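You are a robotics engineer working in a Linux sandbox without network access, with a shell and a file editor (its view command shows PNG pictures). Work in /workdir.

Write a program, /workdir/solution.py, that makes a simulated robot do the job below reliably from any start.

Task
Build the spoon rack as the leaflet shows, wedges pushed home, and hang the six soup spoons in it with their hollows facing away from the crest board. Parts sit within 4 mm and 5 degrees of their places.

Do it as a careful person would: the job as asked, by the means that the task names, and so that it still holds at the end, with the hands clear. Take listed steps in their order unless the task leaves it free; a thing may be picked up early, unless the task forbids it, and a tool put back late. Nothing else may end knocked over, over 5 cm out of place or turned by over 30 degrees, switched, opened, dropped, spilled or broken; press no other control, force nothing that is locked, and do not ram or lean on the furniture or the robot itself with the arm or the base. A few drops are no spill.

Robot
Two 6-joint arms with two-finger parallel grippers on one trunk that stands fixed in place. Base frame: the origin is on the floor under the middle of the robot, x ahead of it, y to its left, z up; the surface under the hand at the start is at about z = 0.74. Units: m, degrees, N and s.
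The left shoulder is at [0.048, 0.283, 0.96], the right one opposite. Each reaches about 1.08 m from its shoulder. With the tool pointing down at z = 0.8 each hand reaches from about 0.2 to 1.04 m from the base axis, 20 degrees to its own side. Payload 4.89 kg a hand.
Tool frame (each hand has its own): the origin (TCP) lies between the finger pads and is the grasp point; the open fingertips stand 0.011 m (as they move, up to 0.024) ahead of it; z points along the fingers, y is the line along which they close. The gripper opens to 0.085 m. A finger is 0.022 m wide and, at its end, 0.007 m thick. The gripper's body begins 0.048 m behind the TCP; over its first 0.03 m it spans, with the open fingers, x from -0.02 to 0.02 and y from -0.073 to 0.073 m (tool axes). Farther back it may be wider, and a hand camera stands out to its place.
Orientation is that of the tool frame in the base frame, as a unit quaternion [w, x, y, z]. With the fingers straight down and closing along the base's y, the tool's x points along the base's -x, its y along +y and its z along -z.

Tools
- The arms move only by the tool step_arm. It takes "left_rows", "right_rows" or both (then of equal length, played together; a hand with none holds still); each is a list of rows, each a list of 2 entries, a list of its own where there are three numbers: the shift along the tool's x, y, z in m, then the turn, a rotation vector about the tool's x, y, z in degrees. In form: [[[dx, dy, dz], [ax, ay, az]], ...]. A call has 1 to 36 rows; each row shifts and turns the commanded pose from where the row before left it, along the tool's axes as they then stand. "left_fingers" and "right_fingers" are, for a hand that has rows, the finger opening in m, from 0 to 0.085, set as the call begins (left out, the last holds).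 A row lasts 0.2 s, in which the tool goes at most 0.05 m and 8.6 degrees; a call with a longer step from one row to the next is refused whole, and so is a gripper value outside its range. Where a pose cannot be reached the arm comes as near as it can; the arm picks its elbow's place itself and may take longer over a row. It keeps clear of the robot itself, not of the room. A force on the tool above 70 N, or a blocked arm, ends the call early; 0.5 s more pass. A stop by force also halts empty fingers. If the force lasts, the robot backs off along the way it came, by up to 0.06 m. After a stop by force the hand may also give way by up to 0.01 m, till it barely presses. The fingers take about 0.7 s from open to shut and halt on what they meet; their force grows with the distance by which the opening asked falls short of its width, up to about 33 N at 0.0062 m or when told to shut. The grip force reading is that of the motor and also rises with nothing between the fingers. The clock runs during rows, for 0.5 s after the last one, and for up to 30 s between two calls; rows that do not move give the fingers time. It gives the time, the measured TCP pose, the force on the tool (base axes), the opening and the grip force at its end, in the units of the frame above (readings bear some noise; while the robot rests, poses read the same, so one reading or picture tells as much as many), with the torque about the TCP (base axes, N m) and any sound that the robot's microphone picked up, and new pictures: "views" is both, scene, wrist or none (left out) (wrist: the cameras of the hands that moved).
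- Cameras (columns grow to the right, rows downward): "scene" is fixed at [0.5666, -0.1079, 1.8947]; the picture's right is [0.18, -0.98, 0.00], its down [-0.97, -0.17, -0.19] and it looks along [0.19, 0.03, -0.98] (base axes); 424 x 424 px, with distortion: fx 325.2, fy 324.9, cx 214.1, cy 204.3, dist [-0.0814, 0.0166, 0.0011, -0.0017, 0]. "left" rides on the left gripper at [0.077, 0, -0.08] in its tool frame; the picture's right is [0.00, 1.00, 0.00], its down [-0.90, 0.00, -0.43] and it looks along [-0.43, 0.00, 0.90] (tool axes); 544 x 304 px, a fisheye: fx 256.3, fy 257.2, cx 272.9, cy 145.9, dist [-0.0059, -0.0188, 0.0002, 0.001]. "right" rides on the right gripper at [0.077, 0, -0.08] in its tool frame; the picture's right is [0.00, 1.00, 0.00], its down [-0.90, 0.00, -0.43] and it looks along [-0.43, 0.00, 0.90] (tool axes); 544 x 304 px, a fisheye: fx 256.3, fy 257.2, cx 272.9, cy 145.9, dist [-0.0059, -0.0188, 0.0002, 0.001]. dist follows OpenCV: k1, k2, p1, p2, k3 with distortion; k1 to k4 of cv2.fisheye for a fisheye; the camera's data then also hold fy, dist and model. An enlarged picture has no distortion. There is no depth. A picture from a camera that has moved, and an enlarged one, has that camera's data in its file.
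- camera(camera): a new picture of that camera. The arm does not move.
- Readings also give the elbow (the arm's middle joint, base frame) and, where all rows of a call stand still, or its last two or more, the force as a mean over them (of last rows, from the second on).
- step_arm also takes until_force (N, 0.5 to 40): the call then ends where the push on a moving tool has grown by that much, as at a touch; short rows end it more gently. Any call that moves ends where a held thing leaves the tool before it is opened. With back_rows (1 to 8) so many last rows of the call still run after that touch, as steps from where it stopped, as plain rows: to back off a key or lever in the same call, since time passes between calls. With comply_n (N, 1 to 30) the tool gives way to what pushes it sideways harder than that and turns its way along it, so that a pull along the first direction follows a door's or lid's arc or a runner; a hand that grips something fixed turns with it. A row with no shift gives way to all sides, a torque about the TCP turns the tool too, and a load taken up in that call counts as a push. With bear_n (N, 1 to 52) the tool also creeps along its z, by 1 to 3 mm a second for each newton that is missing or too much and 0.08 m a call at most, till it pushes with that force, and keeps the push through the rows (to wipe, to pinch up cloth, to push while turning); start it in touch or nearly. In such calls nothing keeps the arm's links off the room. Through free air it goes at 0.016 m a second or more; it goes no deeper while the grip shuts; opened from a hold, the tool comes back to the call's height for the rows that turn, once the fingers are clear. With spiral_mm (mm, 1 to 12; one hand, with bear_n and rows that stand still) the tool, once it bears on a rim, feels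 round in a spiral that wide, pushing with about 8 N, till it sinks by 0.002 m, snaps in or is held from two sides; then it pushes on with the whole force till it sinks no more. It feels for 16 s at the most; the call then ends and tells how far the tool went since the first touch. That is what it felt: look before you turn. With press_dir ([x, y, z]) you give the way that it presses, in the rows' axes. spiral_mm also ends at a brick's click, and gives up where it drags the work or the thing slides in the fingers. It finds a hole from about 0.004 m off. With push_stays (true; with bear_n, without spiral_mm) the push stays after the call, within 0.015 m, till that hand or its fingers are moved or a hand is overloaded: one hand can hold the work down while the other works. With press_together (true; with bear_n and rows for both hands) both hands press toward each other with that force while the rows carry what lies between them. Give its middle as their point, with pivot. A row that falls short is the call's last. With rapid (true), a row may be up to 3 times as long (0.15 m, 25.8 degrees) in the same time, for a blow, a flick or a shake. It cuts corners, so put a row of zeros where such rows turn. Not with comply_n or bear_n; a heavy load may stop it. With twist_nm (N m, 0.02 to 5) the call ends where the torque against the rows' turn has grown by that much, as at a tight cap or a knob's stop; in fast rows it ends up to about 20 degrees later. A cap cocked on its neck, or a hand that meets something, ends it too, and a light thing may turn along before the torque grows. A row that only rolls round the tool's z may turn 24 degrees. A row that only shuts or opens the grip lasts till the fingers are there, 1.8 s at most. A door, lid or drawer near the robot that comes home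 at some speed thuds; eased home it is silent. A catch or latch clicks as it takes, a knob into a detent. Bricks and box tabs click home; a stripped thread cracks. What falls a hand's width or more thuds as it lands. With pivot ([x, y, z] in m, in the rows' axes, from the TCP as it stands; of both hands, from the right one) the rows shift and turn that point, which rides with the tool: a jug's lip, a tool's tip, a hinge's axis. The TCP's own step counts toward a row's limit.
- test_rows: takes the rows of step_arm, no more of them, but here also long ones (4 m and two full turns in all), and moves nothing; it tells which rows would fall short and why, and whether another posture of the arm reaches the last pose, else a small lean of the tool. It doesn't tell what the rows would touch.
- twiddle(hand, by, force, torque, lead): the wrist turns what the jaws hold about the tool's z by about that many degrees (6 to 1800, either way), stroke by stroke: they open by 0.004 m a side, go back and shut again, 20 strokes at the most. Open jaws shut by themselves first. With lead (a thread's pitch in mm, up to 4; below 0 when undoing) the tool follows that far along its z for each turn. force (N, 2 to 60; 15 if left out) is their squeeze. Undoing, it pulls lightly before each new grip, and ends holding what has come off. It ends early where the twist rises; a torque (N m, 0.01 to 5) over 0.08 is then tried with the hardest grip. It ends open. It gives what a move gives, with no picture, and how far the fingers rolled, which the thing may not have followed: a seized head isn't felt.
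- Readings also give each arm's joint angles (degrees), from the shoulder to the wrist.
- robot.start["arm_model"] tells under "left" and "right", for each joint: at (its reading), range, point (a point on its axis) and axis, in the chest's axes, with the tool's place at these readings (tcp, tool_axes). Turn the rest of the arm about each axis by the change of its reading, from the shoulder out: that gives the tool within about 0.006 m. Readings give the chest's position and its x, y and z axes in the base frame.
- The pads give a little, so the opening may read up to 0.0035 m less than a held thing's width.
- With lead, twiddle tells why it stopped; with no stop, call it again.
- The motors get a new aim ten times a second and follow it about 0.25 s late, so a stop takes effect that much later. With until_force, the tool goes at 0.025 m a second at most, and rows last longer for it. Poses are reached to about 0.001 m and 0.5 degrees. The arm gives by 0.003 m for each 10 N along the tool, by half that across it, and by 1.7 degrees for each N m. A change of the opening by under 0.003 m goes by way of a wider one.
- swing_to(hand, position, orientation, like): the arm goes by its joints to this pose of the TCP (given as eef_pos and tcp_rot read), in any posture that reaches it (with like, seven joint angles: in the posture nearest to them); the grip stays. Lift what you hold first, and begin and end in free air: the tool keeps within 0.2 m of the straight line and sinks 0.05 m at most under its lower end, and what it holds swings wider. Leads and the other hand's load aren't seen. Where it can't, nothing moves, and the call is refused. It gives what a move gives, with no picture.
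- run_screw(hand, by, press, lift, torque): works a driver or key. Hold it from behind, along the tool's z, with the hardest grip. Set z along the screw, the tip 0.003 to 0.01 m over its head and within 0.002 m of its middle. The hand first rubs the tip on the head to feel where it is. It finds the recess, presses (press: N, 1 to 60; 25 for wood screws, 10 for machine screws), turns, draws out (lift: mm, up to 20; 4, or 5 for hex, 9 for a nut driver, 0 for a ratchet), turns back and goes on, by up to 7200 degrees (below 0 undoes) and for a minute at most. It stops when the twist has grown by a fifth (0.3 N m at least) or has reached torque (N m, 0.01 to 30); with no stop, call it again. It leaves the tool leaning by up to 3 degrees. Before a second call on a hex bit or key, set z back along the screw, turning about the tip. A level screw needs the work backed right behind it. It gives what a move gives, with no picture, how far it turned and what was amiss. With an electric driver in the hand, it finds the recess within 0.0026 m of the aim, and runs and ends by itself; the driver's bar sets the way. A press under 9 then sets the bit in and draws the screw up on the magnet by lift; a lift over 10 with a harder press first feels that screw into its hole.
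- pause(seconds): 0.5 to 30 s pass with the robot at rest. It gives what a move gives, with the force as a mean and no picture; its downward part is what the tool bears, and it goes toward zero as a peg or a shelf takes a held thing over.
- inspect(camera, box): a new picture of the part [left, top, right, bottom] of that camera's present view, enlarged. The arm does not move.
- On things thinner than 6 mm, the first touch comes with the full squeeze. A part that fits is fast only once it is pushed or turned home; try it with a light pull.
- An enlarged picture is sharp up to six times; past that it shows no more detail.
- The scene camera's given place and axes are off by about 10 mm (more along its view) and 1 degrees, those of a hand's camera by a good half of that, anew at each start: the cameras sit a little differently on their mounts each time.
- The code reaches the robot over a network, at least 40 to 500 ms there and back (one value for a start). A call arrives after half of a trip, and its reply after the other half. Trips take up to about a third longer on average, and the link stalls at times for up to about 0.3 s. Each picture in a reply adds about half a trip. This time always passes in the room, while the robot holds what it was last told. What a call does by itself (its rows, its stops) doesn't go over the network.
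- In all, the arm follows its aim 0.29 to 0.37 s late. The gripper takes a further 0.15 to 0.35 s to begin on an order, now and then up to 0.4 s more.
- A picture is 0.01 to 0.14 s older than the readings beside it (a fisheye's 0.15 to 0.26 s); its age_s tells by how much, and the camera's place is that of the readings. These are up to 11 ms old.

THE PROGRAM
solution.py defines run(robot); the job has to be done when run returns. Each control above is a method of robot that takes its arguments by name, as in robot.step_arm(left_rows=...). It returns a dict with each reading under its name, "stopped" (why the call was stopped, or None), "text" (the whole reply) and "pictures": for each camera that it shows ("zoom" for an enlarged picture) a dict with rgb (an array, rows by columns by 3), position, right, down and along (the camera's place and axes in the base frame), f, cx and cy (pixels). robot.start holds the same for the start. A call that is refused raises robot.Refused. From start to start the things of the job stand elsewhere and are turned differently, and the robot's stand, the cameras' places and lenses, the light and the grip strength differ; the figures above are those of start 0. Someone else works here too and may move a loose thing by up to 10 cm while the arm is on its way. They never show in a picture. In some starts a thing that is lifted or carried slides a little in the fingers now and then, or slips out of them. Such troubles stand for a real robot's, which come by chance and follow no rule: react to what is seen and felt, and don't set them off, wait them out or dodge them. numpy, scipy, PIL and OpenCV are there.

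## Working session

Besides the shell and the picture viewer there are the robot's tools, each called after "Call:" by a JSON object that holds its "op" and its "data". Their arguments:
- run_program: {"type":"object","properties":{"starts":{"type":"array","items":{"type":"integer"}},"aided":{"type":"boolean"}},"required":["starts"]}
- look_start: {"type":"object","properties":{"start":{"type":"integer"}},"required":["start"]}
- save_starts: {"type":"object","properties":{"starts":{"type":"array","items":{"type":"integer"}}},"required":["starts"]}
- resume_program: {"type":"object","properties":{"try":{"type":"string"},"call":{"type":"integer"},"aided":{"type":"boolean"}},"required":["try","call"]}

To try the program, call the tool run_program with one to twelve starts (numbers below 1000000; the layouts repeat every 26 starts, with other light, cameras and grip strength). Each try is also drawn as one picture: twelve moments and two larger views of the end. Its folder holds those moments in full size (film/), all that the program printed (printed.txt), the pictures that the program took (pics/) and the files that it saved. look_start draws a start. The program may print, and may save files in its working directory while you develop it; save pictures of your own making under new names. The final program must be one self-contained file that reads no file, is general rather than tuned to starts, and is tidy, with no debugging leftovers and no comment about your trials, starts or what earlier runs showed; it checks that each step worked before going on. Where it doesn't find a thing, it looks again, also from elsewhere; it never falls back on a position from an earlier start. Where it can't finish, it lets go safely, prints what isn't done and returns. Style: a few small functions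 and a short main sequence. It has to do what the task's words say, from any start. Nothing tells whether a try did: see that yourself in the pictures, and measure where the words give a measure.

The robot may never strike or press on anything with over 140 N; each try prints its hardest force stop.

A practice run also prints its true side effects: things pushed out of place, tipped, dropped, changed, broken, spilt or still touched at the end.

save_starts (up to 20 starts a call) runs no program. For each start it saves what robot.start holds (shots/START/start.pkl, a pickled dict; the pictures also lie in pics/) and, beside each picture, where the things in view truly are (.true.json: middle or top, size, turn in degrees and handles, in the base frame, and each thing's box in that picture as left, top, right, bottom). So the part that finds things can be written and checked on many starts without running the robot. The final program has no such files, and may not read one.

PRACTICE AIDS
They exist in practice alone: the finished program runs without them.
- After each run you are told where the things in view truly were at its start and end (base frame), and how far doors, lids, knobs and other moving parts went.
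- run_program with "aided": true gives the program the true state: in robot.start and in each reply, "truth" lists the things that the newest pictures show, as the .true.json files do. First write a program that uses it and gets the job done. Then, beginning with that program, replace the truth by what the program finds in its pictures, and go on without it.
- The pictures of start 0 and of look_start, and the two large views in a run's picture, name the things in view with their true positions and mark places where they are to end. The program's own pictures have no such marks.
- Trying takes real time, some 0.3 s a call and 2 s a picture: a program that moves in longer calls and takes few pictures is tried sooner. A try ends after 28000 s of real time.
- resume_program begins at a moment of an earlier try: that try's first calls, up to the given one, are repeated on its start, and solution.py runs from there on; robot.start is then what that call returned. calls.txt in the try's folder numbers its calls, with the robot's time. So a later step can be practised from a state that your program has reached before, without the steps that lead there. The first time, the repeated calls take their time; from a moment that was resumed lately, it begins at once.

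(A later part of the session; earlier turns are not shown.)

```bash
cd /workdir && cat src/10_geometry.py src/20_shapes.py
```

```text
"""Builds the spoon rack and hangs the six spoons in it.

Lengths are in mm and angles in degrees; a pose is a 4 x 4 matrix. The rack's frame lies in the middle of
the foot's top, with x along the foot, y towards the crest board and z up.
"""
import functools
import itertools

import cv2
import numpy as np
from numpy.linalg import inv, norm
from scipy import ndimage, optimize, spatial
from scipy.sparse import csgraph
from scipy.spatial.transform import Rotation

X, Y, Z = np.eye(3)
BENCH = 740


class Trouble(Exception):
    """A step did not work."""


# ---------------------------------------------------------------- poses

def pose(x=0, y=0, z=0, rx=0, ry=0, rz=0):
    """The pose with this origin and rotation vector."""
    result = np.eye(4)
    result[:3, :3] = Rotation.from_rotvec([rx, ry, rz], degrees=True).as_matrix()
    result[:3, 3] = x, y, z
    return result


def frame(origin, y, z):
    """The pose with this origin and z axis whose y axis is nearest to y."""
    z = unit(z)
    x = unit(np.cross(y, z))
    result = np.eye(4)
    result[:3] = np.column_stack([x, np.cross(z, x), z, origin])
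    return result


def numbers(transform):
    """The six numbers that pose() makes this transform from."""
    return np.r_[transform[:3, 3], Rotation.from_matrix(transform[:3, :3]).as_rotvec(degrees=True)]


def unit(vector):
    return vector / np.maximum(norm(vector, axis=-1, keepdims=True), 1e-9)


def heading(angle):
    return np.array([np.cos(np.radians(angle)), np.sin(np.radians(angle)), 0])


def carry(transform, points):
    return np.asarray(points) @ transform[:3, :3].T + transform[:3, 3]


def shifted(transform, shift):
    result = transform.copy()
    result[..., :3, 3] += shift
    return result


def apart(first, second):
    """Distance and angle between two poses."""
    step = numbers(inv(first) @ second)
    return norm(step[:3]), norm(step[3:])


def remoteness(first, second, weight=1):
    """How far poses lie apart, with a degree counted as 2 mm and their distance by this weight."""
    return norm((first - second)[..., :3, :] * (81, 81, 81, weight), axis=(-2, -1))


def between(first, second, step, turn=7.5):
    """Poses along the straight way from first to second, the first left out."""
    whole = numbers(inv(first) @ second)
    count = int(max(norm(whole[:3]) / step, norm(whole[3:]) / turn) + 1 - 1e-6) or 1
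    return [first @ pose(*whole * (i + 1) / count) for i in range(count)]


def passing(points, target):
    """For each two points, how near the straight way between them comes to the target."""
    products = (points - target) @ (points - target).T
    squares = np.diag(products)[:, None]
    towards, length = squares - products, squares + squares.T - 2 * products + 1e-6
    share = np.clip(towards / length, 0, 1)
    return np.sqrt(np.maximum(squares - 2 * share * towards + share ** 2 * length, 0))


def levelled(transform):
    """The pose rolled about its x axis till its y axis is level."""
    across = np.cross(Z, transform[:3, 0])
    return frame(transform[:3, 3], across, np.cross(transform[:3, 0], across))


def roll(transform):
    """The angle by which the pose is rolled about its x axis."""
    return numbers(inv(levelled(transform)) @ transform)[3]


def flat(transform, height):
    """The pose laid level at this height over the bench."""
    return pose(*transform[:2, 3], BENCH + height, rz=yaw(transform))


def tilt(transform):
    return np.degrees(np.arccos(np.clip(transform[2, 2], -1, 1)))


def yaw(transform):
    return np.degrees(np.arctan2(transform[1, 0], transform[0, 0]))


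# ---------------------------------------------------------------- the parts

class Field:
    """Signed distance to a region of a plane that is given as a raster."""

    def __init__(self, inside, corner, cell):
        self.corner, self.cell = np.asarray(corner, float), cell
        outer, inner = (cv2.distanceTransform(m.astype(np.uint8), cv2.DIST_L2, 0) for m in (~inside, inside))
        self.values = np.float16(np.minimum(np.where(inside, 0.5 - inner, outer - 0.5) * cell, 2000))

    def __call__(self, points):
        x, y = ((points[..., axis] - self.corner[axis]) / self.cell for axis in (0, 1))
        row, column = (np.clip(index, 0, size - 1) for index, size in zip((y, x), self.values.shape))
        return self.values[np.int32(row + 0.5), np.int32(column + 0.5)] + np.hypot(x - column, y - row) * self.cell


def extruded(flat, across):
    """Distance to a solid, from the distances to its outline and to its faces."""
    return np.hypot(np.maximum(flat, 0), np.maximum(across, 0)) + np.minimum(np.maximum(flat, across), 0)


BOWL_SECTION = np.array([(1, 6), (0, 5), (4, -1), (10.5, -6)])
HANDLE_SECTION = np.array([(2, 3), (0, 0.8), (0.4, -4), (2.2, -6)])


class Shape:
    """A board cut to outlines (counterclockwise) with holes; plane places the outlines in the part's frame.

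    A spoon has a bowl of some radius, and a rounded section.
    """

    def __init__(self, name, material, outlines, thick, holes=(), plane=pose(), bowl=0, two_ended=False):
        self.name, self.material, self.thick, self.plane, self.bowl = name, material, thick, plane, bowl
        self.turns = [pose(), pose(rz=180)] if two_ended else [pose()]
        outlines = np.array(outlines, float)
        loops = [*outlines] + [np.array(hole, float)[::-1] for hole in holes]
        self.low, self.high = np.r_[outlines.min((0, 1)), -thick / 2], np.r_[outlines.max((0, 1)), thick / 2]
        self.centre, self.radius = carry(plane, (self.low + self.high) / 2), norm(self.high - self.low) / 2
        corner = self.low[:2] - 40
        inside = np.zeros(np.rint((self.high[:2] + 40 - corner) * 4).astype(int)[::-1], np.uint8)
        cv2.fillPoly(inside, [np.rint((loop - corner) * 64).astype(np.int32) for loop in loops], 1, shift=4)
        self.field = Field(inside > 0, corner, 0.25)
        edges = np.array([edge for loop in loops for edge in self.edges(loop)]) @ plane[:3, :3].T
        self.points, self.tangents, self.faces = edges[:, 0] + plane[:3, 3], edges[:, 1], edges[:, 2:]
        rim = np.array([np.r_[a + (b - a) * t, z] for loop in outlines for a, b in zip(loop, np.roll(loop, -1, 0))
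                        for t in np.arange(0, 1, 8 / max(norm(b - a), 1e-6)) for z in (-thick / 2, thick / 2)])
        self.balls = np.c_[carry(plane, rim), np.zeros(len(rim))]

    def section(self, x):
        """The corners of the section at the outline, from the top down: how far in each lies, and how high."""
        if not self.bowl:
            return np.array([(0, self.thick / 2), (0, -self.thick / 2)])
        share = np.interp(x / self.bowl, (0.5, 1.6), (0, 1))
        return (1 - share) * BOWL_SECTION + share * HANDLE_SECTION

    def edges(self, loop):
        """Samples of the edges of a loop: point, tangent and the normals of the two faces that meet there."""
        loop = np.c_[loop, np.zeros(len(loop))]
        for before, a, b in zip(np.roll(loop, 1, 0), loop, np.roll(loop, -1, 0)):
            along, last, count = unit(b - a), unit(a - before), int(norm(b - a) / 2.5 + (0.8 if self.bowl else -0.3))
            out = np.cross(along, Z)
            for point in a + np.outer(np.arange(count) + 0.5, b - a) / max(count, 1):
                corners = point + self.section(point[0]) @ [-out, Z]
                faces = [Z, *unit(np.cross(np.diff(corners, axis=0), along)), -Z]
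                yield from zip(corners, itertools.repeat(along), faces, faces[1:])
            if along @ last < 0.8 and not self.bowl:
                for t in np.linspace(-0.3, 0.3, max(3, int(self.thick / 8))):
                    yield a + Z * self.thick * t, Z, np.cross(last, Z), out


class Thing:
    """A shape at a pose.

    seat is its place in the rack once it is there, and origin the pose it was last taken from. awry tells that it has
    to be laid down and gripped anew before it can go in the rack, relays how often that was done.
    """

    def __init__(self, shape, where):
        self.shape, self.pose, self.origin, self.seat, self.awry, self.relays = shape, where, where, None, False, 0

    @property
    def centre(self):
        return carry(self.pose, self.shape.centre)

    def distance(self, points):
        local = carry(inv(self.pose @ self.shape.plane), points)
        return extruded(self.shape.field(local), abs(local[..., 2]) - self.shape.thick / 2)

    def hides(self, points, eye):
        """Which points lie behind this thing as seen from the eye."""
        sight, middle = points - eye, self.centre - eye
        hidden = (middle ** 2).sum(-1) - (sight * middle).sum(-1) ** 2 / (sight ** 2).sum(-1) < self.shape.radius ** 2
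        back = inv(self.pose @ self.shape.plane)
        start, ray = carry(back, points[hidden]), 1e-9 - sight[hidden] @ back[:3, :3].T
        bounds = np.stack([self.shape.low - start, self.shape.high - start]) / ray
        enter, leave = np.maximum(bounds.min(0).max(1), 0), np.minimum(bounds.max(0).min(1), 1)
        inside = (leave - enter) * norm(ray, axis=1) > 0.5
        steps = np.linspace(enter[inside], leave[inside], 24)[..., None]
        inside[inside] = self.shape.field(start[inside] + steps * ray[inside]).min(0) < -0.4
        hidden[hidden] = inside
        return hidden


def box(width, height, x=0, y=0, corner=0):
    """Outline of a rectangle with rounded corners."""
    arcs = [(q, a) for q in range(4) for a in ((0, 30, 60, 90) if corner else (45,))]
    return [np.sign(heading(90 * q + 45)[:2]) * (width / 2 - corner, height / 2 - corner)
            + corner * heading(90 * q + a)[:2] + (x, y) for q, a in arcs]


def mirrored(half):
    """Outline from its upper half, which runs from right to left."""
    return list(half) + [(x, -y) for x, y in half[::-1] if y]


def spoon_outline(radius, stem):
    """Outline with the bowl's middle at the origin and the handle along x."""
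    return [mirrored(stem + [tuple(heading(a)[:2] * (radius + 1.5 * (a > 90), radius)) for a in range(70, 180, 10)]
                     + [(-radius - 1.5, 0)])]


def tenon(y, z):
    return [(y + 13, z), (y + 13, z + 32.5), (y + 10.5, z + 35), (y - 10.5, z + 35), (y - 13, z + 32.5), (y - 13, z)]


SPAN, LOW_Y, HIGH_Y, CREST_Y = 100, -40, 14.5, 56
FOOT = Shape("foot", "oak", [box(250, 148, corner=7)], 22, [box(10.6, 80.8, x) for x in (-SPAN, SPAN)],
             pose(z=-11), two_ended=True)
SIDE = Shape("side", "oak",
             [[(-66, 0), (-40, 0), (-40, -18.5), (-38.5, -20), (38.5, -20), (40, -18.5), (40, 0), (70, 0), (70, 190),
               (62.5, 190), (60.5, 188), (60.5, 165), (51.5, 165), (51.5, 188), (49.5, 190), (42.3, 190), (42.3, 138),
               *tenon(HIGH_Y, 138), (-15.5, 138), (-15.5, 88), *tenon(LOW_Y, 88), (-66, 88)]],
             10, [box(12, 13.5, LOW_Y, 106.3), box(12, 13.5, HIGH_Y, 156.3)], frame((0, 0, 0), Z, X))
SHELF = Shape("shelf", "oak", [box(270, 44, corner=4)], 12,
              [box(11.5, 27.3, x) for x in (-SPAN, SPAN)] + [box(20.3, 14.1, x) for x in (-55, 0, 55)], two_ended=True)
WEDGE = Shape("wedge", "walnut", [mirrored([(24, 3.9), (-24, 7)])], 12)
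CREST = Shape("crest board", "oak",
              [[(-125, 0), (-108, 0), (-105.8, 2.5), (-105.8, 15), (-94.2, 15), (-94.2, 2.5), (-92, 0), (92, 0),
                (94.2, 2.5), (94.2, 15), (105.8, 15), (105.8, 2.5), (108, 0), (125, 0)]
               + [(x, 88 - 23 * (x / 125) ** 2) for x in np.linspace(125, -125, 21)]],
              8, plane=frame((0, 0, 0), Z, -Y), two_ended=True)
LONG_SPOON = Shape("long ash spoon", "ash",
                   spoon_outline(23, [(146.5, 0), (146, 5), (143.5, 7.3), (139, 8), (115, 7.5), (75, 6), (48, 4.9),
                                      (41, 5.2), (35, 6.8), (30, 9.8), (23, 14.8), (15, 19.3)]), 12, bowl=23)
SHORT_SPOON = Shape("short cherry spoon", "cherry",
                    spoon_outline(20.5, [(102.2, 0), (101.7, 4.6), (99.5, 6.8), (95, 7.4), (75, 6.9), (50, 5.4),
                                         (37, 4.7), (31, 5.3), (27, 7.3), (23, 10.5), (19, 14), (13, 17.5)]),
                    12, bowl=20.5)
STAND = Shape("stand", "oak", [box(220, 120)], 27, plane=pose(z=-13.5), two_ended=True)
RESTS = {Shape("spoon rest", "walnut", [box(210, gauge + 12)], 6, [box(186, gauge - 12)], two_ended=True):
         Shape("rest's rails", "walnut", [box(220, 14, 0, y) for y in (-gauge / 2, gauge / 2)], 14) for gauge in (79, 109.5)}
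LEAFLET = Shape("leaflet", "paper", [[(-7, 0), (230, 0), (155, 249)]], 425, plane=frame((0, 0, 0), Z, -Y))
LEAFLET_HEM = Shape("leaflet's hem", "paper", [box(14, 425)], 1, two_ended=True)
SMALL = (WEDGE, LONG_SPOON, SHORT_SPOON)
# For a part that may come to lie overturned, seen from its usual pose on the bench: the pose it then has, and one in
# which to let it go so that it falls into the usual one.
OVERTURNED = {WEDGE: (pose(z=-0.55, rx=90) @ pose(rz=-3.7), pose(z=7, rx=25)),
              **dict.fromkeys(SMALL[1:], (pose(z=0.5, rx=180) @ pose(ry=-1.7), pose(x=-10, z=17, ry=-58)))}
GROUPS = {STAND: [(STAND, pose()), (SIDE, pose()), (SIDE, pose(x=80)), (CREST, pose(x=-80, z=-20, rz=90))],
          LEAFLET_HEM: [(LEAFLET, pose())], **{base: [(base, pose()), (RESTS[base], pose(z=4))] for base in RESTS}}




def attitudes(shape, where, height=0):
    """The poses in which a part can lie at this place and heading, on a level surface so high over the bench."""
    usual = flat(where, height + shape.thick / 2)
    return [usual] + [usual @ lying for lying in OVERTURNED.get(shape, ())[:1]]


def laid(shape, where, height=0):
    """The nearest of those poses."""
    return min(attitudes(shape, where, height), key=lambda attitude: remoteness(attitude, where))
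```

```bash
cd /workdir && cat src/30_vision.py
```

```text
# ---------------------------------------------------------------- pictures

MOUNT = frame((77, 0, -80), (-0.903, 0, -0.43), (-0.43, 0, 0.903))
UNCALIBRATED = (9, 9, 6, 1, 1, 2)
# Logarithms of red/green, blue/green and brightness, less those of the bench top: the mean and the spread.
COLOURS = {"oak": ((0.42, -0.29, 0.1), (0.09, 0.15, 0.7)), "walnut": ((0.32, -0.01, -0.4), (0.11, 0.1, 0.5)),
           "ash": ((0.27, -0.12, 0.5), (0.08, 0.12, 0.37)), "cherry": ((0.57, -0.34, 0.1), (0.09, 0.12, 0.5)),
           "paper": ((0.17, 0.11, 0.6), (0.08, 0.08, 0.3)), "bench": ((0, 0, -0.2), (0.08, 0.09, 0.9))}


def log_colours(rgb):
    logs = np.log(cv2.GaussianBlur(rgb.astype(np.float32), (0, 0), 0.6) + 4)
    return np.stack([logs[..., 0] - logs[..., 1], logs[..., 2] - logs[..., 1], logs[..., 1]], -1)


def bench_colour(colours):
    """The median colour of the green pixels and their share."""
    red, blue, light = np.moveaxis(colours, -1, 0)
    green = (light > 3.6) & (blue < 0.03) & (red + blue < -0.15) & (red < -0.08)
    return (np.median(colours[green], 0) if green.any() else np.array([-0.15, -0.11, 4.7])), green.mean()


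class Lens:
    """What is known of a camera: the colour it gives the bench, and its error of place, turn and scale (%)."""

    def __init__(self, picture):
        self.bench, self.error, self.calibrated = bench_colour(log_colours(picture["rgb"]))[0], np.zeros(7), False


class View:
    """A picture and the place it was taken from; a hand camera's view knows its tool pose and fingers."""

    def __init__(self, picture, lens, tcp=None, fingers=np.zeros((0, 4))):
        self.picture, self.lens = picture, lens
        self.nominal = frame(np.array(picture["position"]) * 1000, picture["down"], np.array(picture["along"]))
        self.tool = self.nominal @ inv(MOUNT)
        if tcp is not None:
            self.tool[:3, 3] = tcp
            self.nominal = self.tool @ MOUNT
        self.fingers = np.c_[carry(self.tool, fingers[:, :3]), fingers[:, 3]]
        colours = log_colours(picture["rgb"])
        own, share = bench_colour(colours)
        self.colours = (colours - np.r_[lens.bench[:2], (own if share > 0.03 else lens.bench)[2]]).astype(np.float32)
        self.levels = (picture["rgb"].astype(np.float32) / 255) ** 1.4 * 300
        self.usable = cv2.blur(picture["rgb"].max(-1), (5, 5)) > 6
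        self.usable = cv2.erode(self.usable.astype(np.float32), np.ones((7, 7)), borderValue=0)
        for (column, row), ball in zip(self.pixels(self.fingers[:, :3]), self.fingers):
            radius = picture["f"] * (ball[3] + 1.5) / norm(ball[:3] - self.eye)
            if abs(column) + abs(row) < 5000:
                cv2.circle(self.usable, (int(column), int(row)), int(radius), 0, -1)

    @property
    def eye(self):
        return carry(self.nominal, self.lens.error[:3])

    def pixels(self, points, error=None):
        error, picture = self.lens.error if error is None else error, self.picture
        local = carry(inv(self.nominal @ pose(*error[:6])), points)
        flat = local[..., :2] / np.maximum(local[..., 2:], 1e-3)
        radius = norm(flat, axis=-1, keepdims=True) + 1e-9
        if picture.get("model") == "fisheye":
            angle = np.arctan(radius)
            flat = flat / radius * angle * np.polyval(np.r_[picture["dist"][::-1], 1], angle ** 2)
        elif "dist" in picture:
            k1, k2, p1, p2 = picture["dist"][:4]
            skew = 2 * flat * (flat @ [p2, p1])[..., None] + radius ** 2 * [p2, p1]
            flat = flat * (1 + k1 * radius ** 2 + k2 * radius ** 4) + skew
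        focal = np.array([picture["f"], picture.get("fy", picture["f"])]) * (1 + error[6] / 100)
        return np.clip(flat * focal + (picture["cx"], picture["cy"]), -1e4, 1e4)

    def likeness(self, material):
        """For each pixel, from 0 to 1, how like this material it looks; where red is clipped, it may be redder."""
        mean, spread = np.float32(COLOURS[material])
        off = (self.colours - mean) / spread
        clipped = (self.picture["rgb"][..., 0] > 247) & (self.picture["rgb"][..., 2] < 215) & (off[..., 0] < 0)
        off[clipped, 0] /= 3
        return np.minimum(1.4 * np.exp(-0.5 * (off ** 2).sum(-1)), 1)


def sample(image, pixels):
    """The image at a two-dimensional array of pixel positions."""
    return cv2.remap(np.asarray(image, np.float32), pixels.astype(np.float32), None, cv2.INTER_LINEAR)


def lattice(low, high, cell, height):
    columns, rows = np.meshgrid(np.arange(low[0], high[0], cell), np.arange(low[1], high[1], cell))
    return np.stack([columns, rows, np.full(columns.shape, float(height))], -1)


def plan_view(views, material, points, hiding=()):
    """The likeness to a material at these points, mostly from the nearest view, and the highest in any view.

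    Both are -1 where no view shows the point.
    """
    total, weight = np.zeros((2,) + points.shape[:2])
    highest = weight - 1
    for view in views:
        pixels, far = view.pixels(points), norm(points - view.eye, axis=-1)
        shown = (sample(view.usable, pixels) > 0.9) & (far < 800)
        for thing in hiding:
            shown[shown] = ~thing.hides(points[shown], view.eye)
        trust, likeness = shown * (300 / far) ** 6, sample(view.likeness(material), pixels)
        total, weight = total + trust * likeness, weight + trust
        highest = np.maximum(highest, np.where(shown, likeness, -1))
    return np.where(weight > 0, total / np.maximum(weight, 1e-9), -1), highest


def matches(shape, image, cell):
    """Places in a plan view where the shape's outline fits, the best first: the score up to 1, x, y and angle."""
    half = int((shape.radius + 12) / cell)
    points = lattice((-half * cell,) * 2, ((half + 0.5) * cell,) * 2, cell, 0)
    middle, image = (shape.low + shape.high) / 2, np.pad(np.where(image < 0, 0.3, image), half)
    best, angles = -1.0, 0.0
    for angle in np.arange(0, 360 / len(shape.turns), 7.5 if shape.radius < 40 else 4):
        away = shape.field(carry(pose(*middle, rz=-angle), points))
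        inside, border = away < 0, (away > 1.5) & (away < 11)
        score = cv2.matchTemplate(np.float32(image), np.float32(inside / inside.sum() - border / border.sum()), cv2.TM_CCORR)
        best, angles = np.maximum(score, best), np.where(score > best, angle, angles)
    peaks = np.argwhere((best == ndimage.maximum_filter(best, int(22 / cell))) & (best > 0.25))
    return sorted([(best[row, column], column * cell, row * cell, angles[row, column]) for row, column in peaks])[::-1]


class Edges:
    """The edges of some things that a view should show, and how the picture changes across each."""

    def __init__(self, view, things, others, reach):
        self.view, self.offsets = view, np.arange(-reach, reach + 0.1, 0.5)
        points, tangents = np.concatenate([self.facing(thing) for thing in things], 1)
        shown = sample(view.usable, view.pixels(points)[None])[0] > 0.9 if len(points) else np.zeros(0, bool)
        for other in others + [thing for thing in things if not thing.shape.bowl]:
            shown[shown] = ~other.hides(points[shown], view.eye)
        self.points, self.pixels = points[shown], view.pixels(points[shown])
        along = view.pixels(self.points + tangents[shown]) - self.pixels
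        self.normals = unit(along[:, ::-1] * (1, -1))
        self.weights = np.clip(norm(along, axis=1), 0.1, 1)
        self.slopes = np.zeros((0, len(self.offsets)))
        if shown.any():
            steps = np.arange(-reach - 0.5, reach + 0.6, 0.5)[:, None]
            across = self.pixels[:, None] + steps * self.normals[:, None]
            profile = sum(sample(view.levels, across + k * unit(along)[:, None]) for k in (-1.5, 0, 1.5)) / 3
            change = norm(profile[:, 2:] - profile[:, :-2], axis=2) * (sample(view.usable, across)[:, 1:-1] > 0.9)
            self.slopes = change / (12 + 0.06 * profile[:, 1:-1].mean(2))
            for a, b in spatial.cKDTree(self.pixels).query_pairs(2.5):
                if norm(self.points[a] - self.points[b]) > 6:
                    self.weights[[a, b]] = np.minimum(self.weights[[a, b]], 0.3)

    def facing(self, thing):
        shape = thing.shape
        towards = unit(carry(inv(thing.pose), self.view.eye) - shape.points)
        first, second = np.einsum("nfk,nk->fn", shape.faces, towards)
        chosen = first * second < 0 if shape.bowl else np.maximum(first, second) > 0.03
        return carry(thing.pose, shape.points[chosen]), shape.tangents[chosen] @ thing.pose[:3, :3].T

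    def nearest(self):
        """For each edge sample the offset of the picture's edge and how marked it is."""
        rows = np.arange(len(self.slopes))
        index = np.argmax((self.slopes * np.exp(-0.7 * (self.offsets / self.offsets[-1]) ** 2))[:, 1:-1], 1) + 1
        before, peak, after = (self.slopes[rows, index + k] for k in (-1, 0, 1))
        fine = np.clip(0.5 * (before - after) / np.minimum(before - 2 * peak + after, -1e-6), -1, 1)
        return self.offsets[index] + 0.5 * fine, np.clip((peak - 0.12) / 0.3, 0, 1) * (peak >= np.maximum(before, after))


class Fit:
    """Moves things as one piece, about and along the axes of a pivot, till their edges lie on those in the views.

    Afterwards support is the share of the edges found, seen their length in samples, and motion what was done.
    """

    def __init__(self, things, views, spread, others=(), pivot=None):
        self.things, self.views, self.spread = things, views, np.array(spread, float)
        self.others = [other for other in others if other not in things]
        self.pivot = things[0].pose @ pose(*things[0].shape.centre) if pivot is None else pivot
        self.start, self.state = [thing.pose for thing in things], np.zeros(6)
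        self.motion, self.support, self.seen = np.eye(4), 0, 0
        edges, rates = self.observe(2)
        if len(rates) < 12:
            return
        reach = np.clip(np.percentile(norm(rates * self.spread, axis=1), 80) * 2.5, 4, 60)
        self.search(*self.observe(np.ceil(reach)))
        for reach in (5, 3, 2.5, 2.5):
            self.refine(*self.observe(reach), reach / 4)

    def moved(self, state):
        return self.pivot @ pose(*state) @ inv(self.pivot)

    def place(self, state):
        self.state, self.motion = state, self.moved(state)
        for thing, start in zip(self.things, self.start):
            thing.pose = self.motion @ start

    def observe(self, reach):
        """The edges in all views, and by how many pixels each moves across itself with each of the six numbers."""
        edges = [Edges(view, self.things, self.others, reach) for view in self.views]
        steps = [self.moved(self.state + 0.1 * axis) @ inv(self.motion) for axis in np.eye(6)]
        rates = [np.stack([((e.view.pixels(carry(step, e.points)) - e.pixels) * e.normals).sum(1) * 10
                           for step in steps], 1) for e in edges]
        return edges, np.concatenate(rates)

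    def search(self, edges, rates):
        """Draws poses ever closer round those whose edges match best."""
        slopes, weights = (np.concatenate([getattr(e, name) for e in edges]) for name in ("slopes", "weights"))
        every = slice(None, None, len(slopes) // 500 + 1)
        slopes, weights, rates = slopes[every], weights[every], rates[every] * self.spread
        marks = slopes / (slopes + 0.6)
        marks = np.pad(marks - marks.mean(1, keepdims=True), ((0, 0), (1, 1))) * weights[:, None]
        width, random = marks.shape[1], np.random.default_rng(0)
        draws = random.normal(size=(4000, 6)) * 1.2
        for blur in np.geomspace(max(width / 24, 2), 1.5, 6):
            blurred = ndimage.gaussian_filter1d(marks, blur, axis=1) * blur ** 0.5
            index = np.clip(np.rint(2 * draws @ rates.T + width // 2), 0, width - 1).astype(int)
            score = blurred[np.arange(len(marks)), index].sum(1) / weights.sum() - 0.004 * (draws ** 2).sum(1)
            best = draws[np.argsort(-score)[:40]]
            pairs = best[random.integers(40, size=(3, 1500))]
            draws = np.r_[best, pairs[0] + 0.5 * (pairs[1] - pairs[2]) * random.random((1500, 1))]
        self.place(best[0] * self.spread)

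    def refine(self, edges, rates, scale):
        offsets, marked = np.concatenate([e.nearest() for e in edges], 1)
        weights, step = np.concatenate([e.weights for e in edges]), np.zeros(6)
        rates, state = rates * self.spread, self.state / np.maximum(self.spread, 1e-9)
        for _ in range(5):
            trust = weights * marked / (1 + ((offsets - rates @ step) / scale) ** 2)
            step = np.linalg.solve(rates.T * trust @ rates + np.eye(6), rates.T @ (trust * offsets) - state)
        self.place(self.state + step * self.spread)
        self.seen = weights.sum()
        self.support = (weights * marked * (abs(offsets - rates @ step) < 1.3)).sum() / max(self.seen, 8)


def calibrate(views, foot):
    """Finds the errors of the hand cameras, and the foot's pose, from views of the foot from many sides."""
    sightings, foot.pose = [], flat(foot.pose, FOOT.thick)
    for view in views:
        alone = Thing(FOOT, foot.pose)
        if Fit([alone], [view], UNCALIBRATED).support > 0.45:
            edges = Edges(view, [alone], [], 2.5)
            offsets, marked = edges.nearest()
            good = marked * edges.weights > 0.4
            found = edges.pixels + offsets[:, None] * edges.normals
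            sightings.append((view, carry(inv(alone.pose), edges.points[good]), found[good], edges.normals[good]))
    lenses = list(dict.fromkeys(view.lens for view in views))

    def misses(state):
        where, errors = foot.pose @ pose(*state[:2], rz=state[2]), state[3:].reshape(-1, 7)
        pixels = [((view.pixels(carry(where, points), errors[lenses.index(view.lens)]) - found) * normals).sum(1)
                  for view, points, found, normals in sightings]
        return np.concatenate(pixels + [(errors / (5, 5, 5, 0.6, 0.6, 0.6, 0.15)).ravel()])

    start = np.concatenate([np.zeros(3)] + [lens.error for lens in lenses])
    result = optimize.least_squares(misses, start, loss="soft_l1", f_scale=0.5)
    foot.pose = foot.pose @ pose(*result.x[:2], rz=result.x[2])
    for lens, error in zip(lenses, result.x[3:].reshape(-1, 7)):
        lens.error, lens.calibrated = error, sum(view.lens is lens for view, *_ in sightings) >= 4
    return np.median(abs(result.fun))
```

```bash
cd /workdir && cat src/40_arms.py src/50_hands.py src/55_views.py
```

```text
# ---------------------------------------------------------------- the arms

SHOULDER, UPPER, FORE, OFFSET, WRIST, FLANGE = np.array([60, -420, 960]), 425, 392, 134, 100, 242
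LIMITS = np.array([(-165, 165), (-90, 107), (8, 158), (-60, 268), (18, 162), (-172, 172)])
RAISE = np.array([0, 1, 0, 1, 0, 0])


def fingertip(opening):
    """How far the fingertips stand ahead of the tool's origin."""
    return np.sqrt(57 ** 2 - (opening / 2 - 5) ** 2) - 33


def gripper_balls(opening):
    """Balls (x, y, z, radius) in the tool's frame that fill the fingers and their links, then the rest."""
    half, tip, swing = opening / 2, fingertip(opening), opening / 85
    knuckle, elbow = np.array([half + 25, tip - 51]), np.array([55 + 7 * swing, -64 - 23 * swing])
    finger = [(x, half + y, tip, 0) for x in (-11, 11) for y in (0, 7)]
    finger += [(x, half + 3.5, tip - 3.5, 3.5) for x in (-7.5, 0, 7.5)]
    finger += [(x, half + 6.8, tip - z, 6.8) for x in (-5, 5) for z in (12, 21, 30)]
    finger += [(x, half + 9, tip - 44, 9) for x in (-11, 0, 11)] + [(x, *knuckle, 9) for x in (-6, 6)]
    finger += [(0, *(knuckle + (elbow - knuckle) * t), 14) for t in (0.5, 1)] + [(0, 22, -69, 22)]
    body = [(0, 0, -69, 22), (0, 0, -112, 44), (0, 0, -150, 46), (0, 0, -195, 50), (-42, 0, -94, 20), (-42, 0, -112, 20),
            (81, 0, -99, 25), (56, 0, -112, 16)]
    return np.array(finger + [(x, -y, z, r) for x, y, z, r in finger] + body, float)


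def placed(poses, balls):
    """The balls carried by each of the poses."""
    points = balls[..., :3] @ np.swapaxes(poses[..., :3, :3], -1, -2) + poses[..., None, :3, 3]
    return np.concatenate([points, np.broadcast_to(balls[..., 3:], points.shape[:-1] + (1,))], -1)


def folded(tools, links):
    """Whether the gripper's knuckles or camera come too near the arm's own forearm and wrist."""
    bulges = placed(tools, np.array([(0, 62, -87, 14), (0, -62, -87, 14), (-42, 0, -94, 20), (81, 0, -99, 25)]))
    bulges, links = bulges[..., None, :], links[..., None, 5:15, :]
    return (norm((bulges - links)[..., :3], axis=-1) - (bulges + links)[..., 3]).min((-2, -1)) < 22


class Arm:
    """Kinematics of an arm in its usual posture; the left one mirrors the right. All methods take batches."""

    def __init__(self, name):
        self.name, self.mirror = name, np.diag([1, 1 if name == "right" else -1, 1, 1])

    def joints(self, tools):
        """Joint angles for tool poses; out of reach, the elbow's angle is negative."""
        x, _, z, origin = np.moveaxis((self.mirror @ tools @ self.mirror)[..., :3, :], -1, 0)
        wrist = origin - FLANGE * z - SHOULDER
        away = np.maximum(norm(wrist[..., :2], axis=-1), OFFSET)
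        pan = np.arctan2(wrist[..., 1], wrist[..., 0]) - np.arcsin(OFFSET / away)
        ahead = np.stack([np.cos(pan), np.sin(pan), 0 * pan], -1)
        pitch = np.arctan2(-(z * ahead).sum(-1), -z[..., 2])
        link = ahead * np.cos(pitch)[..., None] - Z * np.sin(pitch)[..., None]
        out, up = ((wrist - WRIST * link) * ahead).sum(-1), (wrist - WRIST * link)[..., 2]
        bend = (out ** 2 + up ** 2 - UPPER ** 2 - FORE ** 2) / (2 * UPPER * FORE)
        elbow = np.arccos(np.clip(bend, -1, 1)) - np.maximum(bend - 1, 0)
        lift = np.arctan2(out, up) - np.arctan2(FORE * np.sin(elbow), UPPER + FORE * np.cos(elbow))
        lean = np.arccos(np.clip((z * np.cross(Z, ahead)).sum(-1), -1, 1))
        spin = np.arctan2((x * np.cross(link, z)).sum(-1), -(x * link).sum(-1))
        return np.degrees(np.stack([pan, lift, elbow, lift + elbow - pitch, lean, spin], -1))

    @staticmethod
    def slack(joints):
        """By how many degrees the joints stay within their limits."""
        return np.minimum(joints - LIMITS[:, 0], LIMITS[:, 1] - joints).min(-1)

    def chain(self, joints):
        """The tool poses at these joint angles, and balls that fill the arm."""
        pan, lift, elbow, wrist, lean, spin = np.moveaxis(np.radians(joints), -1, 0)[..., None]
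        ahead, side = X * np.cos(pan) + Y * np.sin(pan), Y * np.cos(pan) - X * np.sin(pan)
        upper, fore, link = (ahead * np.sin(a) + Z * np.cos(a)
                             for a in (lift, lift + elbow, lift + elbow - wrist + np.pi / 2))
        z = np.cross(link, side) * -np.sin(lean) + side * np.cos(lean)
        x = np.cross(link, z) * np.sin(spin) - link * np.cos(spin)
        middle = SHOULDER + UPPER * upper
        end = middle + FORE * fore
        head = end + OFFSET * side + WRIST * link
        tools = np.zeros(x.shape[:-1] + (4, 4)) + np.eye(4)
        tools[..., :3, :] = np.stack([x, np.cross(z, x), z, head + FLANGE * z], -1)
        balls = [(SHOULDER + UPPER * t * upper + 138 * side, 66) for t in (0.3, 0.55, 0.8, 1)] + [(middle + 20 * side, 62)]
        balls += [(middle + FORE * t * fore + 7 * side, 46) for t in (0.15, 0.3, 0.45, 0.6, 0.75, 0.88)]
        balls += [(end + s * side, 46) for s in (-15, 22, 60, 98)] + [(head - s * link, 46) for s in (0, 40, 80, 120)]
        balls += [(head + s * z, 46) for s in (-26, 22)]
        balls = np.stack([np.concatenate([point, 0 * pan + radius], -1) for point, radius in balls], -2)
        return self.mirror @ tools @ self.mirror, balls @ self.mirror
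BACK, LIFT = 40, 34 * Z


class Hand(Arm):
    """An arm with its gripper and camera. aim is the pose last commanded, tool the one last read.

    load is the thing it holds, grasp the grip used for it, and hold the load's pose in the tool's frame.
    """

    def __init__(self, robot, room, name):
        super().__init__(name)
        self.robot, self.room, self.load, self.grasp, self.hold = robot, room, None, None, None
        self.lens = Lens(robot.start["pictures"][name])
        self.read(robot.start)
        self.aim, self.halt = self.tool, ""
        self.wait_at(self.tool)

    def wait_at(self, rest):
        """Makes this the pose in which the hand waits while the other works; idle fills the arm there."""
        balls = np.r_[self.chain(self.joints(rest))[1], placed(rest, gripper_balls(85))]
        self.rest, self.idle = rest, balls[balls[:, 3] > 20]

    def read(self, reply):
        self.reply, self.tool = reply, pose(*np.array(reply[self.name + "_eef_pos"]) * 1000)
        self.tool[:3, :3] = Rotation.from_quat(np.roll(reply[self.name + "_tcp_rot"], -1)).as_matrix()
        self.width, self.force = reply[self.name + "_grip_width"] * 1000, np.array(reply[self.name + "_force"])
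        if self.load:
            self.load.pose = self.tool @ self.hold

    def bulk(self, opening=0):
        """Balls in the tool's frame that fill the gripper, opened at least this far, and its load."""
        own = gripper_balls(max(opening, self.width))
        return np.r_[own, placed(self.hold, self.load.shape.balls)] if self.load else own

    def clearance(self, joints, bulk, things=None):
        """The least gap to the room, with these things in it, for each posture; -100 for one that is impossible."""
        able, things = self.slack(joints) > -4, things or self.room.without(self.load)
        gaps, bulk = np.full(able.shape, -100.0), np.broadcast_to(bulk, able.shape + bulk.shape[-2:])
        for first in range(0, able.sum(), 400):
            batch = tuple(index[first:first + 400] for index in np.nonzero(able))
            tools, links = self.chain(joints[batch])
            balls = np.concatenate([links, placed(tools, bulk[batch])], -2)
            gaps[batch] = np.where(folded(tools, links), -100, self.room.clearance(balls, self, things))
        return gaps

    def follow(self, poses, opening=None, **options):
        """Commands these poses one after the other; tells whether the arm stopped on the way."""
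        if opening is not None:
            options[self.name + "_fingers"] = float(np.clip(opening, 0, 85)) / 1000
        for first in range(0, len(poses), 36):
            path = np.array([self.aim, *poses[first:first + 36]])
            steps = [numbers(step) for step in inv(path[:-1]) @ path[1:]]
            rows = [[(step[:3] / 1000).tolist(), step[3:].tolist()] for step in steps]
            self.read(self.robot.step_arm(**{self.name + "_rows": rows}, **options))
            self.aim = path[-1]
            self.halt = self.reply["stopped"] or ("out of reach" if "out of reach" in self.reply["text"] else "")
            if self.halt:
                passed = [path[0]] + [p for a, b in zip(path, path[1:]) for p in between(a, b, 0.5, 0.5)]
                self.aim = min(passed, key=lambda p: np.dot(apart(p, self.tool), (1, 3)))
            if "now the measured one" in self.halt or "out of reach" in self.halt:
                self.aim = self.tool
            if self.load and (self.width < 3 or "left the" in self.halt):
                lost, self.load = self.load, None
                lost.pose = lost.origin
                self.room.dropped.add(lost.shape)
                self.grip(self.grasp.opening)
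                raise Trouble(f"the {lost.shape.name} slipped out of the {self.name} hand")
            if self.halt:
                return True
        return False

    def shift(self, vector, step=15, **options):
        """A straight move from the commanded pose; tells whether it was stopped."""
        return self.follow(between(self.aim, shifted(self.aim, vector), step), **options)

    def settle(self, goal, within=0.8, tip=pose()):
        """Corrects the aim till the tool, or a tip that it carries, is at a near goal; tells whether it was stopped."""
        for share in (1, 0.7, 0.6, 0.6, 0.6, 0.6):
            error = numbers(inv(self.tool @ tip) @ goal @ tip)
            if norm(error[:3]) < within and norm(error[3:]) < 0.7 * within:
                break
            if self.follow(between(self.aim, self.aim @ tip @ pose(*error * share) @ inv(tip), 4, 2), until_force=5):
                return True
        return False

    def grip(self, opening):
        self.follow([self.aim], opening)

    def adopt(self, thing, grip):
        """Takes a thing on which the fingers have shut as the load; the pads have squared and centred it."""
        miss = numbers(inv(thing.pose @ grip.pose) @ self.tool)
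        self.load, self.grasp, self.hold = thing, grip, inv(grip.hold @ pose(miss[0], 0, miss[2], ry=miss[4]))

    def release(self, opening):
        """Lets go and draws back along the fingers."""
        self.load = None
        self.grip(opening)
        self.shift(-BACK * self.aim[:3, 2], 10)

    def waypoints(self, ends):
        """Postures through which a way between two tool poses may lead: theirs, and more above and around them.

        With a load there are also postures that hold it low over the bench between them.
        """
        own, random = self.joints(ends), np.random.default_rng(0)
        backed = [self.joints(tools) for tools in (ends @ pose(z=-50), shifted(ends, 50 * Z), shifted(ends, 120 * Z))]
        spread = random.uniform(0.2, 1.3, (200, 1))
        drawn = own[0] + (own[1] - own[0]) * random.choice((0, 0.5, 1), (200, 1))
        drawn += spread * (random.normal(size=(200, 6)) * (12, 12, 20, 25, 20, 30) - 20 * RAISE)
        nodes = np.concatenate([own, *backed, *(own - angle * RAISE for angle in (5, 12, 22, 36)), drawn])
        if not self.load:
            return nodes
        turned, gone = np.clip(random.uniform(-0.4, 1.2, (2, 200, 1)), 0, 1)
        tools = self.chain(own[0] + (own[1] - own[0]) * turned)[0]
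        first, last = (ends @ self.hold)[:, :3] @ np.r_[self.load.shape.centre, 1]
        shifts = first + (last - first) * gone + random.normal(size=(200, 3)) * 70 * random.random((200, 1))
        shifts -= (tools @ self.hold)[:, :3] @ np.r_[self.load.shape.centre, 1]
        shifts[:, 2] = BENCH + 28 + random.exponential(60, 200) - placed(tools @ self.hold, self.load.shape.balls)[..., 2].min(1)
        return np.r_[nodes, self.joints(shifted(tools, shifts))]

    def risks(self, joints, plan):
        """How much it would matter if the load fell at these postures: from high, off the bench, on things in the plan."""
        if not self.load:
            return np.zeros(len(joints))
        points = placed(inv(self.room.bench) @ self.chain(joints)[0] @ self.hold, self.load.shape.balls[::3])[..., :3]
        middle = points.mean(1)
        return (np.maximum(points[..., 2].min(1) - 40, 0) / 25 + np.maximum(80 - middle[:, :2].min(1), 0) / 8
                + (plan(middle) < 25))

    def route(self, goal, opening=0):
        """Tool poses along a short and safe free way to the goal, or None; it may be narrow only near its ends."""
        bulk, ends = self.bulk(opening), np.array([self.aim, goal])
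        tight, margin = self.clearance(self.joints(ends), bulk), 13 if self.load in self.room.stock else 26
        plan = self.load and floor_plan(self.room, self.room.without(self.load))

        def free(joints):
            far = np.stack([remoteness(self.chain(joints)[0], end) for end in ends], 1)
            return self.clearance(joints, bulk) >= np.minimum((tight - 2 + 0.2 * np.maximum(far - 40, 0)).min(1), margin)

        nodes = self.waypoints(ends)
        nodes = nodes[free(nodes)]
        risks, places = self.risks(nodes, plan) / 2, self.chain(nodes)[0][:, :3, 3]
        lengths, risks, legs = spatial.distance.cdist(nodes, nodes), risks + risks[:, None], {}
        tolls, untried = np.full(lengths.shape, 8.0), np.ones(lengths.shape, bool)
        for attempt in range(600 if tight[1] > 5 else 0):
            caution = 0.5 ** (attempt / 140) ** 2
            distances, onward = csgraph.dijkstra(lengths * (1 + caution * risks) + tolls, True, 1, True)
            if np.isinf(distances[0]):
                break
            way = [0]
            while way[-1] != 1:
                way.append(onward[way[-1]])
            for a, b in set(zip(way, way[1:])) - set(legs):
                leg = np.linspace(nodes[a], nodes[b], int(max(abs(nodes[b] - nodes[a]) / (1, 1, 1, 2, 2, 4))) + 2)
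                blocked = [*leg[::6][~free(leg[::6])]] or [*leg[~free(leg)]]
                legs[a, b], both = leg, ([a, b], [b, a])
                untried[both], risks[both], tolls[both] = False, self.risks(leg, plan).mean(), np.inf if blocked else 8
                if blocked:
                    tolls += 20 * untried * (passing(places, self.chain(blocked[len(blocked) // 2])[0][:3, 3]) < 40)
            if (lengths * (1 + caution * risks) + tolls)[way[:-1], way[1:]].sum() <= distances[0] * (1.05 + attempt / 300):
                return self.paced(np.concatenate([legs[leg] for leg in zip(way, way[1:])]), bulk)
        return None

    def paced(self, joints, bulk):
        """Tool poses along these postures, one for each row, closer together where the way is narrow."""
        tools = self.chain(joints)[0]
        steps = remoteness(tools[1:], tools[:-1])
        gone = np.r_[0, np.cumsum(steps)]
        pace = np.min(np.clip(0.7 * self.clearance(joints, bulk), 7, 46) + 0.3 * abs(gone - gone[:, None]), 1)
        turns = remoteness(tools[1:], tools[:-1], 0) / 16
        time = np.r_[0, np.cumsum(np.maximum(turns, steps / pace[1:]) + 1e-6)]
        times = np.linspace(0, time[-1], int(time[-1]) + 2)[1:]
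        return list(self.chain(np.stack([np.interp(times, time, angles) for angles in joints.T], 1))[0])

    def go(self, goal, opening=None, poses=None, **options):
        """Moves to the goal through free air, with the other arm out of the way; tells whether a touch stopped it."""
        poses = poses or self.route(goal, opening or 0)
        if not poses:
            raise Trouble(f"no free way for the {self.name} arm")
        for other in self.room.hands:
            if other is not self and not other.resting():
                other.go(other.rest)
        poses = [p for a, b in zip([self.aim] + poses, poses) for p in between(a, b, 49, 8.4)]
        if self.follow(poses, opening, **options) and not options:
            raise Trouble(f"the {self.name} arm was stopped: {self.halt}")
        self.aim = self.aim @ pose(*numbers(inv(self.aim) @ self.tool) / 2)
        return bool(self.halt)

    def resting(self):
        return max(apart(self.aim, self.rest)) < 8

    def withdraw(self):
        """Chooses a place to wait at that is well clear of the wall, and goes there."""
        postures = np.array([(pan, -12, 105, 95, 90, 0.0) for pan in range(-30, 61, 15)])
        rest = self.chain(postures[np.argmax(np.minimum(self.clearance(postures, self.bulk()), 50))])[0]
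        self.go(rest)
        self.wait_at(rest)

    def look(self):
        """A picture from the hand's camera at rest."""
        self.follow([self.aim], views="wrist")
        return self.view(self.reply["pictures"][self.name])

    def view(self, picture):
        view = View(picture, self.lens, self.tool[:3, 3], gripper_balls(self.width)[:-4])
        self.tool = view.tool
        if self.load:
            self.load.pose = self.tool @ self.hold
        return view


class Room:
    """The bench, whose frame lies at its front right corner with x to the back, and all that stands on it.

    length is how far to the left the work reaches, wall how far to the right of the bench the arms may go. Of the
    things, rack lists the foot and what is built on it, and stock the stand and what came in it. misses lists the
    tool poses at which a grip has failed, and dropped holds the shapes of which one has fallen.
    """

    def __init__(self, robot):
        self.things, self.rack, self.stock, self.layers, self.misses, self.dropped = [], [], [], [], [], set()
        self.hands = [Hand(robot, self, name) for name in ("left", "right")]
        self.bench, self.length, self.wall = pose(z=BENCH), None, -30

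    def without(self, *things):
        return [thing for thing in self.things if thing not in things]

    def working(self):
        return [hand for hand in self.hands if hand.lens.calibrated]

    def stocked(self):
        return [thing for thing in self.stock if not thing.seat and thing not in self.loads()]

    def loads(self):
        return [hand.load for hand in self.hands if hand.load]

    def clearance(self, balls, hand, things):
        """For each set of balls the least gap to the bench, the wall at its right, the things and the other arm."""
        points, radii = balls[..., :3].reshape(-1, 3), balls[..., 3].ravel()
        local = carry(inv(self.bench), points)
        gaps = np.minimum(local[:, 2], local[:, 1] + self.wall)
        for field, height in self.layers:
            near = local[:, 2] - radii < height + 60
            gaps[near] = np.minimum(gaps[near], extruded(field(local[near]), local[near, 2] - height))
        low = np.flatnonzero(local[:, 2] - radii < 330)
        for thing, far in zip(things, spatial.distance.cdist([thing.centre for thing in things] + [X], points[low])):
            near = low[far - radii[low] < thing.shape.radius + 40]
            if len(near):
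                gaps[near] = np.minimum(gaps[near], thing.distance(points[near]))
        idle, = (other.idle for other in self.hands if other is not hand)
        near = np.all((points > idle[:, :3].min(0) - 220) & (points < idle[:, :3].max(0) + 220), 1)
        gaps[near] = np.minimum(gaps[near], (spatial.distance.cdist(points[near], idle[:, :3]) - idle[:, 3]).min(1) - 45)
        return (gaps - radii).reshape(balls.shape[:-1]).min(-1)
# ---------------------------------------------------------------- where to look from

def vantages(hand, target, distance, taken, wanted):
    """Free tool poses, with costs, whose camera faces the target and differs by wanted degrees from those taken."""
    ways = [Z] + [heading(a) * np.cos(up) + Z * np.sin(up) for up in np.radians((72, 56, 40)) for a in range(0, 360, 30)]
    cameras = np.array([frame(target + way * distance, heading(spin + 7), -way)
                        for way in ways for spin in range(0, 360, 30)])
    tools = cameras @ inv(MOUNT)
    joints = hand.joints(tools)
    costs = norm((joints - hand.joints(hand.aim)) * (2, 1, 0.5, 0.7, 1, 0.5), axis=1) / 8 + 25 * (1 + cameras[:, 2, 2])
    for view in taken:
        sideways = np.degrees(np.arccos(np.clip(cameras[:, :3, 2] @ unit(target - view.eye), -1, 1)))
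        turned = np.degrees(Rotation.from_matrix(view.tool[:3, :3].T @ tools[:, :3, :3]).magnitude())
        costs += np.maximum(wanted - np.minimum(sideways, 45) - np.maximum(turned - 45, 0) * (wanted > 45), 0)
    for thing in hand.room.things:
        if thing is not hand.load and thing.distance(target) > 15:
            costs += 60 * np.repeat(thing.hides(target[None].repeat(len(ways), 0), cameras[::12, :3, 3]), 12)
    free = (hand.clearance(joints, hand.bulk()) > 18) & (hand.slack(joints) > 5)
    return [(cost, hand, tool) for cost, tool in zip(costs[free], tools[free])]


def look_at(hands, target, distance, taken=(), wanted=45):
    """A view of the target from about this distance, with the handiest of the hands."""
    for farther in (1, 1.4, 1.9):
        options = [option for hand in hands for option in vantages(hand, target, distance * farther, taken, wanted)]
        for _, hand, tool in sorted(options, key=lambda option: option[0])[:3]:
            poses = hand.route(tool)
            if poses:
                hand.go(tool, poses=poses)
                return hand.look()
    raise Trouble("no place to look from")
```

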